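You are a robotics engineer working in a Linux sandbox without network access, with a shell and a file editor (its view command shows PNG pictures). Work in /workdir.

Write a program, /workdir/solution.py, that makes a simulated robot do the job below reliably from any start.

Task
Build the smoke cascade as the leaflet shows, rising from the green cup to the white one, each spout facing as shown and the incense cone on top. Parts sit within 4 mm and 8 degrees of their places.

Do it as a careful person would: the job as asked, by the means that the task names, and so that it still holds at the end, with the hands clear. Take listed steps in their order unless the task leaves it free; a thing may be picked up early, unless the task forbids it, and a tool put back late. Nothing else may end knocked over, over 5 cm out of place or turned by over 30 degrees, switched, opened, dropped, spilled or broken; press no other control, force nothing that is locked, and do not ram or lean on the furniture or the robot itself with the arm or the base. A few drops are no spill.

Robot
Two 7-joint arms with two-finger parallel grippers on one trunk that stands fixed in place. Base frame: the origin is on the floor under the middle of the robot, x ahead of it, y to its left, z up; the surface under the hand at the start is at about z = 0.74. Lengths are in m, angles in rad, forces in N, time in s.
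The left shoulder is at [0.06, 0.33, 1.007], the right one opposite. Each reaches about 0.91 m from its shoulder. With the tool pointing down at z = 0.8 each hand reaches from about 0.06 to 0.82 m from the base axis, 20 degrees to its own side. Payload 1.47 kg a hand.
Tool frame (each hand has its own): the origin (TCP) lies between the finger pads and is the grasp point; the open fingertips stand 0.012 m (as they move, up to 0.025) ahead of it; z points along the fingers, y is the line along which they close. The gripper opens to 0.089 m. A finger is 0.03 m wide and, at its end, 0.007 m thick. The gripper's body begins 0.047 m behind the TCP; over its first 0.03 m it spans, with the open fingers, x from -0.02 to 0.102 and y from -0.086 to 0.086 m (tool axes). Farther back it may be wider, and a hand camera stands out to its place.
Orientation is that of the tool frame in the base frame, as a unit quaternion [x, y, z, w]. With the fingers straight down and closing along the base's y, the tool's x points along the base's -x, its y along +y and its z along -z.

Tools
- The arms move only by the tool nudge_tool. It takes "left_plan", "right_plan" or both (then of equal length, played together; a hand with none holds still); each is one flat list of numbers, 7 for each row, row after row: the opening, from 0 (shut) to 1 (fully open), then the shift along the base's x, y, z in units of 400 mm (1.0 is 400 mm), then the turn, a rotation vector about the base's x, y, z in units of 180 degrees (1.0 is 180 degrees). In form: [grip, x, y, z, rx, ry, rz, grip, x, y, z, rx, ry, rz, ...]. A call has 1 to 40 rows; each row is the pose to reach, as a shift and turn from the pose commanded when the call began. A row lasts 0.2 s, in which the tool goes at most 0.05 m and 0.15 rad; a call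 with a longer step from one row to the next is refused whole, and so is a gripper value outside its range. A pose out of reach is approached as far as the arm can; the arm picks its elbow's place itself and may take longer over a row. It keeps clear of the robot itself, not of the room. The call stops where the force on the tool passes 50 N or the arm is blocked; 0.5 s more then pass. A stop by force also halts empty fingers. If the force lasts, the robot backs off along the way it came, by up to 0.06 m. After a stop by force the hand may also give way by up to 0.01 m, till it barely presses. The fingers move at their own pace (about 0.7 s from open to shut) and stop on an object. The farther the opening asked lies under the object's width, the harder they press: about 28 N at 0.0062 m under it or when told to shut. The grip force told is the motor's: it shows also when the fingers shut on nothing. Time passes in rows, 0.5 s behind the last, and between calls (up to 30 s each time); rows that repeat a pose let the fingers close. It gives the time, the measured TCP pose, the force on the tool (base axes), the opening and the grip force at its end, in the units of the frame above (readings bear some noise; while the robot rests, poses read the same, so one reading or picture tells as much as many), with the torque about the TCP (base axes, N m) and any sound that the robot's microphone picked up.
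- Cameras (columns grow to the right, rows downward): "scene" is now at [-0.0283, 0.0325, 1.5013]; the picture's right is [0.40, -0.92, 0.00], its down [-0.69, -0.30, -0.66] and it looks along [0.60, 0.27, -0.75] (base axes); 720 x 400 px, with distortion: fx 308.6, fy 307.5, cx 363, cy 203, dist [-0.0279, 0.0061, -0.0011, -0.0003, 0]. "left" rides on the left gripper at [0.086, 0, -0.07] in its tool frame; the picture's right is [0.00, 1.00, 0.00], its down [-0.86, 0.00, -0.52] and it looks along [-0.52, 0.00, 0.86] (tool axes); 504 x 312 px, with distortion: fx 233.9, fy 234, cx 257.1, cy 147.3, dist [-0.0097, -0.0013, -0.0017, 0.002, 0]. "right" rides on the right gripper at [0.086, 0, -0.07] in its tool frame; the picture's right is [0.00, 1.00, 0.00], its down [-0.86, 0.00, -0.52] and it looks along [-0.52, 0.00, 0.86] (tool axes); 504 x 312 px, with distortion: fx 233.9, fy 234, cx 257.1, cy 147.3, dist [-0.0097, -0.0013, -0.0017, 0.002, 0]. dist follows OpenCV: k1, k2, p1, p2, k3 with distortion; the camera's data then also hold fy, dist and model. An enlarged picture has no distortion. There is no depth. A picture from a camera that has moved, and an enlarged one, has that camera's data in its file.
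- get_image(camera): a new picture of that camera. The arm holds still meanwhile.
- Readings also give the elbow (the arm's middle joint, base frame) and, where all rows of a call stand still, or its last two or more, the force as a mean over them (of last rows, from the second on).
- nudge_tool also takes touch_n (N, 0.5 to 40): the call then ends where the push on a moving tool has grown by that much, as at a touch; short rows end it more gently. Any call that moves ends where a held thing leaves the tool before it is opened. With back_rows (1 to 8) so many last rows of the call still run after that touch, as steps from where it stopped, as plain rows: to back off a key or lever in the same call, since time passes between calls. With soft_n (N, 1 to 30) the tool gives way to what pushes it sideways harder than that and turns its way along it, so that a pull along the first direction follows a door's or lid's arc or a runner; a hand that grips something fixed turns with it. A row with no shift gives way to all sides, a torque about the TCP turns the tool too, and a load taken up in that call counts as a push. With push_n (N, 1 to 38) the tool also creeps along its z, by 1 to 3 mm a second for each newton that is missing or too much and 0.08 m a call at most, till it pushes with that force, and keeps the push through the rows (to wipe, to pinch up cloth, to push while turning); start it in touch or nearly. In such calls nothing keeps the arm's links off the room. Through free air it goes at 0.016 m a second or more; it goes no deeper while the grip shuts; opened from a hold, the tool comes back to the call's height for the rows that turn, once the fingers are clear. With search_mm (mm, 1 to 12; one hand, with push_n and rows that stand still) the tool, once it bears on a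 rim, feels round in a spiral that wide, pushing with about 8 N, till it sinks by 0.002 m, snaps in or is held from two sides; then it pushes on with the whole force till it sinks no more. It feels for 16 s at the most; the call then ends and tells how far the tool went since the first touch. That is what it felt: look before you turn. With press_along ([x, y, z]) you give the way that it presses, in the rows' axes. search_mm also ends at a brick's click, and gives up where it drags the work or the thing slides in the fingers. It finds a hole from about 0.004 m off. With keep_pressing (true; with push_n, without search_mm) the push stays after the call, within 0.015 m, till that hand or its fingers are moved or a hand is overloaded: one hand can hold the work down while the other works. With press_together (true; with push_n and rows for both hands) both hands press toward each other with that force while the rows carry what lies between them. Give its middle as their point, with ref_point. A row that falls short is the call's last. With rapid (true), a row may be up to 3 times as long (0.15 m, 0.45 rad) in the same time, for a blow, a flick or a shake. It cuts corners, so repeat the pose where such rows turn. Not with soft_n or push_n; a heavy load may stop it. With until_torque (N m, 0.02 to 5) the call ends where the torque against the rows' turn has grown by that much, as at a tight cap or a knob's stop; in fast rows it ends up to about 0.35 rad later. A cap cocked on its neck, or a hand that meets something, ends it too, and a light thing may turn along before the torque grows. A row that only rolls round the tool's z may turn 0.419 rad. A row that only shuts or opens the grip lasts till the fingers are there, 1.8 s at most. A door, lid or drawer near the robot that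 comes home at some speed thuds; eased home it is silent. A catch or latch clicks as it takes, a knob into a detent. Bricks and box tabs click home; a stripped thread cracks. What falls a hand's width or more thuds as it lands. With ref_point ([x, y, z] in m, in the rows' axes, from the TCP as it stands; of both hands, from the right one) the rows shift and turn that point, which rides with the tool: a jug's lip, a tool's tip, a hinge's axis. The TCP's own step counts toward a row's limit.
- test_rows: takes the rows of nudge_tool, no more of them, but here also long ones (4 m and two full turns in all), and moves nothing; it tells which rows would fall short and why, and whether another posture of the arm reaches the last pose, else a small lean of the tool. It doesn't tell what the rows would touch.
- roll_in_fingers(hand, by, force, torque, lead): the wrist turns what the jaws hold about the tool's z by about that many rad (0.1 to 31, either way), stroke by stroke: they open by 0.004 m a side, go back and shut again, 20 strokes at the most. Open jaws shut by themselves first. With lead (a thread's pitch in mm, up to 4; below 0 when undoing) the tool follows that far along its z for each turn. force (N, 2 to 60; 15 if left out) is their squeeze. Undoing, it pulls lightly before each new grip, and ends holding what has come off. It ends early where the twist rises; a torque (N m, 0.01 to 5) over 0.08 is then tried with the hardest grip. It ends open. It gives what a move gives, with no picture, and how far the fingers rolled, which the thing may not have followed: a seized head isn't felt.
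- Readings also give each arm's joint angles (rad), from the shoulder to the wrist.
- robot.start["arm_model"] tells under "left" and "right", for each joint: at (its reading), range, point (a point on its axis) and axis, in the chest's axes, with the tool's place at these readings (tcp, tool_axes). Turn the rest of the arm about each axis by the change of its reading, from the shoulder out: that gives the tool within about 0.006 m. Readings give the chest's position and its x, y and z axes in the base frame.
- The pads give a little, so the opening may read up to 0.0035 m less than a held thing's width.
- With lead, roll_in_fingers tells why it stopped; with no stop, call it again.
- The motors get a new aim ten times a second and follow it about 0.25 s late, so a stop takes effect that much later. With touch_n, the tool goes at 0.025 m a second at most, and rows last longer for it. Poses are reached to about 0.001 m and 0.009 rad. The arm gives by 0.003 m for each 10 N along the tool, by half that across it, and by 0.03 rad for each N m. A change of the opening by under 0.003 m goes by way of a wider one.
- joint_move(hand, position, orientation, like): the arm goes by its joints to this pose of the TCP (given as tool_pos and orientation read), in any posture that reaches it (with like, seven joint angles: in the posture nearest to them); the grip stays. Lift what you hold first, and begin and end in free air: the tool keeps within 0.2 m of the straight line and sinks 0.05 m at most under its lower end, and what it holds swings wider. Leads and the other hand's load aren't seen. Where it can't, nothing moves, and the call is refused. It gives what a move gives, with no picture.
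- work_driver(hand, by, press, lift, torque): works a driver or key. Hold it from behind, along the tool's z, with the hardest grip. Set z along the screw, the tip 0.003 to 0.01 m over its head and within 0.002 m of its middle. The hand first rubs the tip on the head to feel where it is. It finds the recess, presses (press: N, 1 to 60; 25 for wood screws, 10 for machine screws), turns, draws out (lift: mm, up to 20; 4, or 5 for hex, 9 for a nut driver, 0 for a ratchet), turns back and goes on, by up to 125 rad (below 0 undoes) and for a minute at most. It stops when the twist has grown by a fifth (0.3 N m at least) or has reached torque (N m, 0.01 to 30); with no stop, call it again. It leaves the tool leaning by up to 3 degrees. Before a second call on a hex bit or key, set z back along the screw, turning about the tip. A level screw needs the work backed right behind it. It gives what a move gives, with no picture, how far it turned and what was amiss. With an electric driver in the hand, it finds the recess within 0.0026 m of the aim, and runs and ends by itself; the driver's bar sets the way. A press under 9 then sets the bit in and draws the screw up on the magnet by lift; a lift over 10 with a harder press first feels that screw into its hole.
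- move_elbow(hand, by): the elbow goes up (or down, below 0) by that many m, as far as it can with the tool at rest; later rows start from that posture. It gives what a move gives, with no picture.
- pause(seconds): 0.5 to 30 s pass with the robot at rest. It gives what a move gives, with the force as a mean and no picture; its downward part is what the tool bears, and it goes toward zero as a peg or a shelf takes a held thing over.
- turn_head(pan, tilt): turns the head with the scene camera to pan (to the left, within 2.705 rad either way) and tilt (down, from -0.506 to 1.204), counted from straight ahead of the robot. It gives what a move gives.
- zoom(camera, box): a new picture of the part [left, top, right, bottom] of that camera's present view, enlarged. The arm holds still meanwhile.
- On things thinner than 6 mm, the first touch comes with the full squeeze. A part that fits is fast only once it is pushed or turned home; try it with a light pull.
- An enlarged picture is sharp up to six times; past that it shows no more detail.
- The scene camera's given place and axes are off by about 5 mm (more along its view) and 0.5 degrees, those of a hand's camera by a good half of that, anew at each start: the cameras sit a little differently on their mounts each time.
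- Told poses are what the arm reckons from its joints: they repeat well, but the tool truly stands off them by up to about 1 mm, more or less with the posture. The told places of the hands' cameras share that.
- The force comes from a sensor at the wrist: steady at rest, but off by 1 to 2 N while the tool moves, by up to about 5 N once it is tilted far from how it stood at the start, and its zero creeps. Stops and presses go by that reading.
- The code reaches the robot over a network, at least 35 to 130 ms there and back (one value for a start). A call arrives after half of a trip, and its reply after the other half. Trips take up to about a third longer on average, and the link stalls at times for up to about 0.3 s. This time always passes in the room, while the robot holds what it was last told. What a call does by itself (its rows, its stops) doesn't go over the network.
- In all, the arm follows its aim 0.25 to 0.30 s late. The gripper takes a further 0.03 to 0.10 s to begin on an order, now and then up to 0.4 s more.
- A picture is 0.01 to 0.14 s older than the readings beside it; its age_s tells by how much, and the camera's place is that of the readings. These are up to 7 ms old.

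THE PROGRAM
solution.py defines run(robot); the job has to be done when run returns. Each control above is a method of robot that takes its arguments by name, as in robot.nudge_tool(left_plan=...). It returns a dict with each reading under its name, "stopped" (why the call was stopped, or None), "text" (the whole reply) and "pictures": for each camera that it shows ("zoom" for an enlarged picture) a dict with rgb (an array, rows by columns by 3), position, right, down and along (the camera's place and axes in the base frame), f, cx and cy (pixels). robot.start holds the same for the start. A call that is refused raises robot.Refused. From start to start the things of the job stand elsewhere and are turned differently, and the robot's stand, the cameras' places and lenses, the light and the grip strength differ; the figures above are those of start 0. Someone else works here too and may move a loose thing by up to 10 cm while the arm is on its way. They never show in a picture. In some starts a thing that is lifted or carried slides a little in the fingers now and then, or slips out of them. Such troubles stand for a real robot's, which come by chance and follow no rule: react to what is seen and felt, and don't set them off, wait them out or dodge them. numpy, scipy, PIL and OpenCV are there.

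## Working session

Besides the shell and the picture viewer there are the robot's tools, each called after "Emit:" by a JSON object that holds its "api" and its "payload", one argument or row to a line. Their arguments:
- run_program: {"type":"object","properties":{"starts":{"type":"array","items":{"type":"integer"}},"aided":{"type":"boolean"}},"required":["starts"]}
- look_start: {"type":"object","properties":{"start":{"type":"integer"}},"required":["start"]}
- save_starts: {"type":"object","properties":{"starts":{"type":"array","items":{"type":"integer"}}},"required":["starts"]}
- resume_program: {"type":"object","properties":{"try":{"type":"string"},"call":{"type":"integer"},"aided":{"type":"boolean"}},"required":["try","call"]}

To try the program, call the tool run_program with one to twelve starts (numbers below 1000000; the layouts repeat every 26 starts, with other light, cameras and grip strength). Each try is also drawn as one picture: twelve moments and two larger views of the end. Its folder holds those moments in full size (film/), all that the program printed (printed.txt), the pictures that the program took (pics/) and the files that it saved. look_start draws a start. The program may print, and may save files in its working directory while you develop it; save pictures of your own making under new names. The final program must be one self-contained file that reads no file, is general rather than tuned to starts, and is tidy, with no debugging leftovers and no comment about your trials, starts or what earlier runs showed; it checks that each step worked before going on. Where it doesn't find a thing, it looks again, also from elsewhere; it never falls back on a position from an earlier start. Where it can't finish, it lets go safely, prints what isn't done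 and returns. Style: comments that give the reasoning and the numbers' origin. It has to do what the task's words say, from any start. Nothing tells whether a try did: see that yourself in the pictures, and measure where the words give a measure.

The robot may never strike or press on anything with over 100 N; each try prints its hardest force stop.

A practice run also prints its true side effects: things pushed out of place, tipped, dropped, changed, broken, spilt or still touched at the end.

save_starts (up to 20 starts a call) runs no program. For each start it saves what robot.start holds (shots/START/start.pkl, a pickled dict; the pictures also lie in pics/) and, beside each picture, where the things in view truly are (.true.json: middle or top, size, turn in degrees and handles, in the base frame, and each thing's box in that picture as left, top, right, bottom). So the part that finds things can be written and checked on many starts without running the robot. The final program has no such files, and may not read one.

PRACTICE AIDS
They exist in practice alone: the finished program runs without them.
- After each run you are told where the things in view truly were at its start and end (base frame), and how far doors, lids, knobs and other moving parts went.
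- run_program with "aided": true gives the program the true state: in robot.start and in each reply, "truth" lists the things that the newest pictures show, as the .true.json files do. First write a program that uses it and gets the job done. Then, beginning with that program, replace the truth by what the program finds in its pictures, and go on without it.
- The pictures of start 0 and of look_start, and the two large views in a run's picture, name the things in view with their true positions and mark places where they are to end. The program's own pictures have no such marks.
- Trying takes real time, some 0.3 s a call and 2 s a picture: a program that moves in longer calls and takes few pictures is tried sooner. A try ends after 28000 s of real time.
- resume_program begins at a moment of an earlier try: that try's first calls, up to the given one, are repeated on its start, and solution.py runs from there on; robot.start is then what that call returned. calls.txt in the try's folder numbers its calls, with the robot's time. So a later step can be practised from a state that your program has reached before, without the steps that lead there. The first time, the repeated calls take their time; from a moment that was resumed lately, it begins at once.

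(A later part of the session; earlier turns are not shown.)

```bash
cd /workdir/dev; wc -l src/*.py; cat src/a_geo.py src/b_models.py
```

```text
  190 src/a_geo.py
  100 src/b_models.py
  194 src/c_vision.py
  231 src/d_arm.py
  472 src/e_bench.py
  604 src/f_job.py
 1791 total
import collections
import contextlib
import copy
import itertools
import operator

import cv2
import numpy as np
from scipy.spatial import cKDTree
from scipy.spatial.transform import Rotation

MM = 0.001
DEG = np.pi / 180
UP = np.array([0.0, 0.0, 1.0])
first, second = operator.itemgetter(0), operator.itemgetter(1)


# ---------------------------------------------------------------- poses (4 x 4)

def pose(shift=(0, 0, 0), turn=(0, 0, 0)):
    """A pose from a position and a rotation vector."""
    T = np.eye(4)
    T[:3, :3] = cv2.Rodrigues(np.array(turn, float))[0]
    T[:3, 3] = shift
    return T


def upright(x, y, z, yaw=0.0):
    return pose((x, y, z), (0, 0, yaw))


def inv(T):
    I = np.eye(4)
    I[:3, :3] = T[:3, :3].T
    I[:3, 3] = -T[:3, :3].T @ T[:3, 3]
    return I


def apply(T, points):
    return np.asarray(points) @ T[:3, :3].T + T[:3, 3]


def shifted(T, by):
    T = T.copy()
    T[:3, 3] += by
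    return T


def turned(T, turn, about):
    """T turned by a rotation vector about a point, both in the base frame."""
    return pose(about, turn) @ pose(-np.asarray(about)) @ T


def turn_between(A, B):
    """The rotation vector, in base axes, that takes A's orientation to B's."""
    return Rotation.from_matrix(B[:3, :3] @ A[:3, :3].T).as_rotvec()


def swing(a, b):
    """The shortest rotation vector that takes direction a to direction b."""
    axis = np.cross(a, b)
    return unit(axis) * np.arctan2(norm(axis), np.dot(a, b))


def yaw_of(T):
    return np.arctan2(T[1, 0] - T[0, 1], T[0, 0] + T[1, 1])


def lean_of(T):
    return np.arccos(np.clip(T[2, 2], -1, 1))


def wrap(angle, period=2 * np.pi):
    return (angle + period / 2) % period - period / 2


def norm(v):
    return np.linalg.norm(v, axis=-1)


def unit(v):
    return v / np.maximum(norm(v), 1e-12)[..., None]


def grid(*axes):
    return np.stack(np.meshgrid(*axes, indexing="ij"), -1).reshape(-1, len(axes))


# ---------------------------------------------------------------- meshes

class Mesh:
    """Skins stretched over stacks of rings (given in mm), and lines drawn on them."""

    def __init__(self, stacks, lines=(), sharp=60):
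        vertices, faces, count = [], [], 0
        for stack in stacks:
            stack = np.array(stack, float)
            index = count + np.arange(stack[..., 0].size).reshape(stack.shape[:2])
            a, b = index[:-1], np.roll(index, -1, 1)[:-1]
            d, c = index[1:], np.roll(index, -1, 1)[1:]
            faces += [np.stack(t, -1).reshape(-1, 3) for t in ((a, b, c), (a, c, d))]
            vertices.append(stack.reshape(-1, 3))
            count += index.size
        lines = np.array(lines, float).reshape(-1, 3)
        self.V = np.vstack(vertices + [lines]) * MM
        self.F = np.vstack(faces)
        self.lines = count + np.arange(len(lines)).reshape(-1, 2)
        corners = self.V[self.F]
        cross = np.cross(corners[:, 1] - corners[:, 0], corners[:, 2] - corners[:, 0])
        self.area = norm(cross) / 2
        self.normal = cross / np.maximum(2 * self.area, 1e-30)[:, None]
        self.centre = corners.mean(1)
        # After sorting, the two faces that share an edge follow each other.
        ends = np.sort(self.F[:, [0, 1, 1, 2, 2, 0]].reshape(-1, 2), 1)
        order = np.lexsort(ends.T)
        pair = np.flatnonzero((ends[order[1:]] == ends[order[:-1]]).all(1))
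        self.edges = ends[order[pair]]
        self.sides = np.stack([order[pair] // 3, order[pair + 1] // 3], 1)
        self.crease = self.normal[self.sides].prod(1).sum(1) < np.cos(sharp * DEG)

    def moved(self, T):
        mesh = copy.copy(self)
        mesh.V, mesh.centre, mesh.normal = apply(T, self.V), apply(T, self.centre), self.normal @ T[:3, :3].T
        return mesh

    def hides(self, eye, points):
        """Which of the points this mesh covers as seen from eye (all in its own frame)."""
        front = ((eye - self.centre) * self.normal).sum(1) > 0
        a, b, c = (self.V[self.F[front, k]] - eye for k in range(3))
        rays = points - eye
        hit = np.ones((len(rays), len(a)), bool)
        for p, q in ((a, b), (b, c), (c, a)):
            hit &= rays @ np.cross(p, q).T <= 0
        ray, face = np.nonzero(hit)
        normal = self.normal[front][face]
        share = (normal * a[face]).sum(1) / ((normal * rays[ray]).sum(1) - 1e-15)
        hidden = np.zeros(len(rays), bool)
        hidden[ray[(share > 0) & ((1 - share) * norm(rays[ray]) > 0.4 * MM)]] = True
        return hidden

    def cloud(self, spacing):
        """Points about spacing apart on the skin, the face that it stands on left out."""
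        faces = self.V[self.F[self.centre[:, 2] > 0.1 * MM]]
        cuts = np.ceil(norm(faces - np.roll(faces, 1, 1)).max(1) / spacing).astype(int)
        points = []
        for n in np.unique(cuts):
            shares = np.array([(i, j, n - i - j) for i in range(n + 1) for j in range(n + 1 - i)])
            points.append((shares / n @ faces[cuts == n]).reshape(-1, 3))
        points = np.vstack(points)
        return points[np.unique(np.round(points / spacing), axis=0, return_index=True)[1]]


def circle(radius, z, n=32, x=0.0, y=0.0, lobes=0.0):
    """A ring; lobes is the depth of the eight scallops of a cup's rim, as a share of radius."""
    a = np.arange(n) * 2 * np.pi / n
    r = max(radius, 0.01) * (1 - lobes * (1 - np.cos(8 * a)) / 2)
    return np.stack([x + r * np.cos(a), y + r * np.sin(a), np.full(n, float(z))], 1)


def square(half, z, n=32, x=0.0, y=0.0):
    ring = circle(1, 0, n)
    return ring / np.abs(ring).max(1, keepdims=True) * half + [x, y, z]


def oblong(a, b, z, cut=0.01, steps=2):
    """A ring of half sides a and b whose corners are cut, or with more steps rounded."""
    t = (np.arange(4)[:, None] + np.linspace(0, 1, steps)).ravel() * np.pi / 2
    sx, sy = np.repeat([1, -1, -1, 1], steps), np.repeat([1, 1, -1, -1], steps)
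    return np.stack([sx * (a - cut) + cut * np.cos(t), sy * (b - cut) + cut * np.sin(t),
                     np.full(len(t), float(z))], 1)


def capped(rings):
    def shrunk(ring):
        return ring.mean(0) + (ring - ring.mean(0)) * 1e-3
    rings = [np.array(ring, float) for ring in rings]
    return [shrunk(rings[0])] + rings + [shrunk(rings[-1])]


def block(x0, x1, y0, y1, z0, z1):
    return capped([[(x0, y0, z), (x1, y0, z), (x1, y1, z), (x0, y1, z)] for z in (z0, z1)])


def lathe(profile, n=32):
    return [circle(r, z, n) for r, z in profile]


def loop(points):
    return [(p, q) for p, q in zip(points, np.roll(points, -1, 0))]



# ---------------------------------------------------------------- the kit
# Sizes in mm, measured by fitting these shapes to enlarged pictures of the kit.

TABLE = 0.74                    # height of the work surface, from the robot's description
STEM_FOOT = 8.0                 # a stem's foot above the table, in the holder as in the basin
BASIN_FLOOR = 4.0
SOCKET_TOP = 28.0               # the mouths of the basin's sockets
CUP_DEPTH = 11.0                # how far a stem enters a cup's foot
CUP_RIM = 32.3
COLLAR_SEAT = 18.0              # where the collar's foot rests in the white cup
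COLLAR_TOP, POCKET_FLOOR = 27.3, 21.3
SLOTS = (-69, -23, 23, 69)      # the holes along the holder

# The leaflet's steps, lowest tier first: stem and its length, its socket in the basin's
# frame, cup and its radius, and the way its spout faces there (each toward the cup below).
TIERS = (("shortest", 50, (44, -18), "green", 29.0, -90 * DEG),
         ("short", 74, (0, -18), "yellow", 27.2, 0.0),
         ("long", 98, (0, 26), "blue", 25.4, -90 * DEG),
         ("longest", 122, (-44, 26), "white", 23.6, 0.0))


def basin_mesh():
    dish = lathe([(0, 0), (80, 0), (84, 8), (87, 18.5), (86.4, 19.9), (85, 20.5), (83.6, 19.9),
                  (83, 18.5), (78, 8), (72, BASIN_FLOOR), (0, BASIN_FLOOR)], 48)
    sockets = [[circle(16, BASIN_FLOOR, 32, x, y), circle(14.15, SOCKET_TOP, 32, x, y),
                square(8, SOCKET_TOP, 32, x, y), square(6.2, SOCKET_TOP - 2, 32, x, y),
                square(6.2, STEM_FOOT, 32, x, y)] for _, _, (x, y), *_ in TIERS]
    return Mesh([dish] + sockets, sharp=40)


def holder_mesh():
    mouths = [line for x in SLOTS for line in loop(oblong(8, 8, 24.01)[::2] + [x, 0, 0])]
    return Mesh([block(-95, 95, -25, 25, 0, 24)], mouths)


def leaflet_mesh():
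    """A 420 x 300 board that leans back by 30 degrees, with the frames of its pictures."""
    def on_board(y, up, out=0.0):
        return np.array([up * 0.5 - out * 0.866, y, up * 0.866 + out * 0.5 + 3])
    board = capped([[on_board(y, up, out) for y, up in ((-210, 0), (-210, 300), (210, 300), (210, 0))]
                    for out in (-4, 0)])
    frames = [(on_board(-200, up, 0.1), on_board(200, up, 0.1)) for up in (95, 182.5, 271)]
    return Mesh([board], frames)


def stem_mesh(length):
    """12 mm square, all edges bevelled by 1.2 mm."""
    rings = oblong(4.8, 4.8, 0), oblong(6, 6, 1.2, 1.2), oblong(6, 6, length - 1.2, 1.2), oblong(4.8, 4.8, length)
    return Mesh([capped(rings)], loop(rings[1]) + loop(rings[2]))


def cup_mesh(R):
    """A scalloped bowl on a foot with a square hole; its open spout points along x."""
    n = 48
    foot = [circle(0, CUP_DEPTH, n), square(6.2, CUP_DEPTH, n), square(6.2, 2, n), square(8, 0, n),
            circle(13.1, 0, n), circle(13.1, 12, n)]
    wall = [(R - 3.5, 19.3, 0.4), (R - 0.3, 24, 0.83), (R, CUP_RIM - 1.1, 1),
            (R - 0.33, CUP_RIM - 0.33, 1), (R - 1.1, CUP_RIM, 1), (R - 1.9, CUP_RIM, 1),
            (R - 2.67, CUP_RIM - 0.33, 1), (R - 3, CUP_RIM - 1.1, 1), (R - 4, 25, 0.6),
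            (R - 8, 20, 0), (0, 16, 0)]

    def gutter(x, half, low, high):
        return [(x, half, low), (x, half, high), (x, half - 2.5, high), (x, half - 2.5, low + 1.9),
                (x, 2.5 - half, low + 1.9), (x, 2.5 - half, high), (x, -half, high), (x, -half, low)]
    return Mesh([foot + [circle(r, z, n, lobes=0.07 * share) for r, z, share in wall],
                 capped([gutter(R - 3, 6.5, 21.5, 31.35), gutter(R + 11, 5.05, 21.25, 25.2)])])


def collar_mesh():
    return Mesh([lathe([(0, 0), (11.2, 0), (11.2, 2.4), (9.85, 4.2), (9.85, 12.2), (12.05, 15.1),
                        (12.05, COLLAR_TOP), (9.4, COLLAR_TOP), (8.25, COLLAR_TOP - 1.3),
                        (8.25, POCKET_FLOOR), (2.95, POCKET_FLOOR), (2.95, 1)])], sharp=45)


def cone_mesh():
    return Mesh([lathe([(0, 0), (7.53, 0), (7.53, 17.2), (5.5, 27.5), (1.2, 36.6), (0, 36.6)])])


def fingertip(width):
    """How far ahead of the TCP the fingers end: they swing on links 55 mm long."""
    return np.sqrt(0.055 ** 2 - (width / 2 - 0.009) ** 2) - 0.0305


def finger_mesh(width, linkage=False):
    """Both fingers in the tool frame: pad, plate, the bar that backs it and, where it only
    matters what they hide, a block for the linkage."""
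    y, tip = width / 2 / MM, fingertip(width) / MM

    def plate(half, z0, z1, y0, y1, corner):
        ring = oblong(half, (z1 - z0) / 2, 0, corner, 5)
        return capped([np.stack([ring[:, 0], np.full(len(ring), side), (z0 + z1) / 2 - ring[:, 1]], 1)
                       for side in (y0, y1)])
    finger = [plate(15.3, tip - 38, tip - 1, y + 0.08, y + 2, 5),
              plate(15.35, tip - 40, tip, y + 2, y + 6.9, 3.5),
              plate(7.4, tip - 50, tip - 8.2, y + 6.9, y + 13.8, 5.5)]
    if linkage:
        finger.append(block(-15, 15, y + 3, y + 45, -80, tip - 34))
    return Mesh(finger + [np.array(stack) * [-1, -1, 1] for stack in finger])
```

```bash
cd /workdir/dev; cat src/c_vision.py
```

```text
# ---------------------------------------------------------------- pictures

def camera_pose(picture):
    T = pose(picture["position"])
    u, _, vt = np.linalg.svd(np.stack([picture[k] for k in ("right", "down", "along")], 1))
    T[:3, :3] = u @ vt
    return T


def box_round(camera, T, points):
    """The zoom box, of the picture's own shape, that shows the points from camera pose T."""
    size = np.array(camera["rgb"].shape[1::-1])
    q = apply(inv(T), points)
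    uv = q[:, :2] / np.maximum(q[:, 2:], 0.01) * camera["f"] + [camera["cx"], camera["cy"]]
    low, high = np.clip(uv.min(0), 0, size), np.clip(uv.max(0), 0, size)
    half = size / 2 * np.clip(((high - low) / size).max(), 1 / 6, 1)
    middle = np.clip((low + high) / 2, half, size - half)
    return np.r_[middle - half, middle + half]


def sample(image, uv):
    """An image's values at pixel positions of any shape; zero outside."""
    flat = uv.astype(np.float32, copy=False).reshape(-1, uv.shape[-2], 2)
    parts = [cv2.remap(image, flat[i:i + 30000], None, cv2.INTER_LINEAR)
             for i in range(0, len(flat), 30000)]
    return np.concatenate(parts).reshape(uv.shape[:-1] + image.shape[2:])


class View:
    """An enlarged, hence undistorted, picture and the camera's pose for it."""

    def __init__(self, picture, T):
        self.T, self.eye = T, T[:3, 3]
        self.f, self.centre = picture["f"], np.array([picture["cx"], picture["cy"]])
        self.rgb = picture["rgb"].astype(np.float32)
        self.size = np.array(self.rgb.shape[1::-1])
        self.hand = []          # (mesh, pose) of the fingers and of what they hold
        self.fields = {}
        self.grain = 1.0        # scales the contrast under which an edge counts as faint
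        self.free = np.full(self.rgb.shape[:2], 1e3, np.float32)     # px from edges struck out

    def project(self, points):
        q = (points - self.eye) @ self.T[:3, :3]
        return q[..., :2] / np.maximum(q[..., 2:], 0.01) * self.f + self.centre

    def shows(self, points):
        uv = self.project(points)
        return ((uv > 3) & (uv < self.size - 4)).all(-1)

    def without(self, outlines, margin):
        """This view with all edges struck out that lie within margin of the outlines."""
        view, free = copy.copy(self), np.ones(self.free.shape, np.uint8)
        for points in outlines:
            for point in points[self.shows(points)]:
                centre = [int(x) for x in self.project(point).round()]
                cv2.circle(free, centre, round(margin * self.scale(point)), 0, -1)
        view.fields, view.free = {}, cv2.distanceTransform(free, cv2.DIST_L2, 3)
        return view

    def scale(self, point):
        """Pixels to the metre at that point."""
        return self.f / max((point - self.eye) @ self.T[:3, 2], 0.05)

    def field(self, blur):
        """The direction of the colour edges at that blur (px), as cos and sin of twice the
        angle: near length 1 on an edge, whether faint or strong, near 0 on a plain surface."""
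        blur = 1.3 ** round(np.log(max(blur, 0.8)) / np.log(1.3))
        if blur not in self.fields:
            image = cv2.GaussianBlur(self.rgb, (0, 0), blur)
            # So scaled, a slope reads as the step in grey levels across the edge.
            gx, gy = (cv2.Sobel(image, cv2.CV_32F, *d) * np.float32(0.3 * np.hypot(blur, 1))
                      for d in ((1, 0), (0, 1)))
            xx, yy, xy = (gx * gx).mean(2), (gy * gy).mean(2), (gx * gy).mean(2)
            faint = self.grain * (2.5 + 0.025 * image.mean(2))
            strength = (self.free > blur) / (xx + yy + faint ** 2)
            self.fields[blur] = np.dstack([xx - yy, 2 * xy]) * strength[..., None]
        return self.fields[blur]


def outline(view, mesh, T, others=(), count=200):
    """Evenly spread points on the visible edges of a mesh at pose T, and the edges' normals
    in the picture. others are (mesh, pose) of things that may stand in the way."""
    eye = apply(inv(T), view.eye)
    front = (((eye - mesh.centre) * mesh.normal).sum(1) > 0)[mesh.sides]
    drawn = (front[:, 0] != front[:, 1]) | (mesh.crease & front.any(1))
    ends = mesh.V[np.vstack([mesh.edges[drawn], mesh.lines])]
    along = np.diff(view.project(apply(T, ends)), axis=1)[:, 0]
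    length = np.minimum(norm(along), 2000)
    total = np.cumsum(length)
    marks = (np.arange(count) + 0.5) / count * total[-1]
    k = np.searchsorted(total, marks)
    share = ((total[k] - marks) / length[k])[:, None]
    own = ends[k, 0] * share + ends[k, 1] * (1 - share)
    points = apply(T, own)
    seen = ~mesh.hides(eye, own)
    for other, place in others:
        back = inv(place)
        seen[seen] = ~other.hides(apply(back, view.eye), apply(back, points[seen]))
    return points[seen], unit(along[k[seen]])[:, ::-1] * [1, -1]


def agreement(view, points, normals, shifts, blur):
    """How well the picture's edges run along an outline (1 at best), for each shift of it."""
    q = ((points - view.eye) @ view.T[:3, :3]).astype(np.float32)
    d = (shifts @ view.T[:3, :3]).astype(np.float32)
    depth = np.float32(view.f) / (q[:, 2] + d[:, 2:])
    uv = np.dstack([(q[:, k] + d[:, k:k + 1]) * depth + np.float32(view.centre[k]) for k in (0, 1)])
    twice = np.stack([normals[:, 0] ** 2 - normals[:, 1] ** 2, 2 * normals.prod(1)], 1)
    # All directions get about the same say, so a stem's short ends count as much as its sides.
    weight = 1 / (1.1 + twice @ twice.mean(0))
    return sample(view.field(blur), uv).reshape(len(d), -1) @ np.float32(twice.T * weight / weight.sum()).T.ravel()


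def search(view, mesh, poses, shifts, step, others=(), count=150):
    """The agreement for every pose (rows) and shift (columns), these about step apart."""
    scores = np.zeros((len(poses), len(shifts)))
    for row, T in zip(scores, poses):
        points, normals = outline(view, mesh, T, others, count)
        if len(points) > count / 15:
            row[:] = agreement(view, points, normals, shifts, 0.4 * step * view.scale(points.mean(0)))
    return scores


def best_of(shots, poses, shifts, step):
    scores = sum(search(view, mesh, poses, shifts, step, others) for view, mesh, others in shots)
    i, j = np.unravel_index(scores.argmax(), scores.shape)
    return shifted(poses[i], shifts[j])


def nearest_edges(view, uv, normals, window):
    """The offsets (px) along the normals to the nearest clear colour edges, and their weights."""
    if "soft" not in view.fields:
        view.fields["soft"] = cv2.GaussianBlur(view.rgb, (0, 0), 0.7)
    s = np.arange(-window - 1, window + 1.01, 0.5)
    line = uv[:, None] + normals[:, None] * s[:, None]
    aside = normals[:, None, ::-1] * [1.5, -1.5]
    profile = sum(cv2.remap(view.fields["soft"], (line + k * aside).astype(np.float32), None,
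                            cv2.INTER_CUBIC, borderMode=cv2.BORDER_REPLICATE) for k in (-1, 0, 1)) / 3
    slope = norm(profile[:, 2:] - profile[:, :-2]) / np.sqrt(3)
    left, middle, right, s = slope[:, :-2], slope[:, 1:-1], slope[:, 2:], s[2:-2]
    merit = ((middle >= right) & (middle > left)) * np.minimum(middle, 10) * np.exp(-0.8 * (s / window) ** 2)
    at = np.arange(len(uv)), merit.argmax(1)
    a, b, c = left[at], middle[at], right[at]
    offset = s[at[1]] + np.clip(0.25 * (a - c) / (a - 2 * b + c - 1e-9), -0.5, 0.5)
    return offset, (merit[at] > 0) * (b > 1.5) * b * b / (b * b + 9)


def fit(shots, T, frame, slack, expected=None):
    """The pose near T that lays the outlines of shots (view, mesh, others) on the edges of
    their pictures. slack says how far it may shift along and turn about the axes of frame,
    as standard deviations from the expected pose (T, unless given)."""
    home = inv(frame) @ (T if expected is None else expected)
    for window in (1.5 * MM, 1.0 * MM, 0.7 * MM, 0.5 * MM, 0.5 * MM):
        rows = []
        for view, mesh, others in shots:
            points, normals = outline(view, mesh, T, others, 400)
            inside = view.shows(points)
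            points, normals = points[inside], normals[inside]
            if len(points) < 10:
                continue
            width = max(2.0, window * view.scale(points.mean(0)))
            uv = view.project(points)
            offset, weight = nearest_edges(view, uv, normals, width)
            lever = points - frame[:3, 3]
            moves = list(frame[:3, :3].T) + [np.cross(axis, lever) for axis in frame[:3, :3].T]
            slopes = [((view.project(points + 1e-6 * m) - uv) * normals).sum(1) * 1e6 for m in moves]
            rows.append(np.column_stack(slopes + [offset, weight, np.full(len(uv), width)]))
        if not rows:
            break
        rows = np.vstack(rows)
        J, (offset, weight, width) = rows[:, :6], rows[:, 6:].T
        gone = inv(frame) @ T @ inv(home)
        gone = np.r_[gone[:3, 3], turn_between(np.eye(4), gone)]
        hold, change = 1 / np.maximum(slack, 1e-6) ** 2, np.zeros(6)
        for round_ in range(8):     # Cauchy weights shed the edges of other things
            w = weight / (1 + (round_ > 0) * ((offset - J @ change) / (0.25 * width)) ** 2)
            change = np.linalg.solve(J.T @ (J * w[:, None]) + np.diag(hold), J.T @ (w * offset) - hold * gone)
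        T = frame @ pose(change[:3], change[3:]) @ inv(frame) @ T
    return T


def match(view, mesh, T, others=()):
    """The agreement at fine detail, and the share of the whole outline that is in sight."""
    whole = len(outline(view, mesh, T, (), 400)[0])
    points, normals = outline(view, mesh, T, others, 400)
    inside = view.shows(points)
    if inside.any():
        inside &= sample(view.free, view.project(points)) > 2
    if inside.sum() < 10:
        return 0.0, 0.0
    points, normals, blur = points[inside], normals[inside], 0.25 * MM * view.scale(points.mean(0))
    return agreement(view, points, normals, np.zeros((1, 3)), blur)[0], len(points) / whole
```

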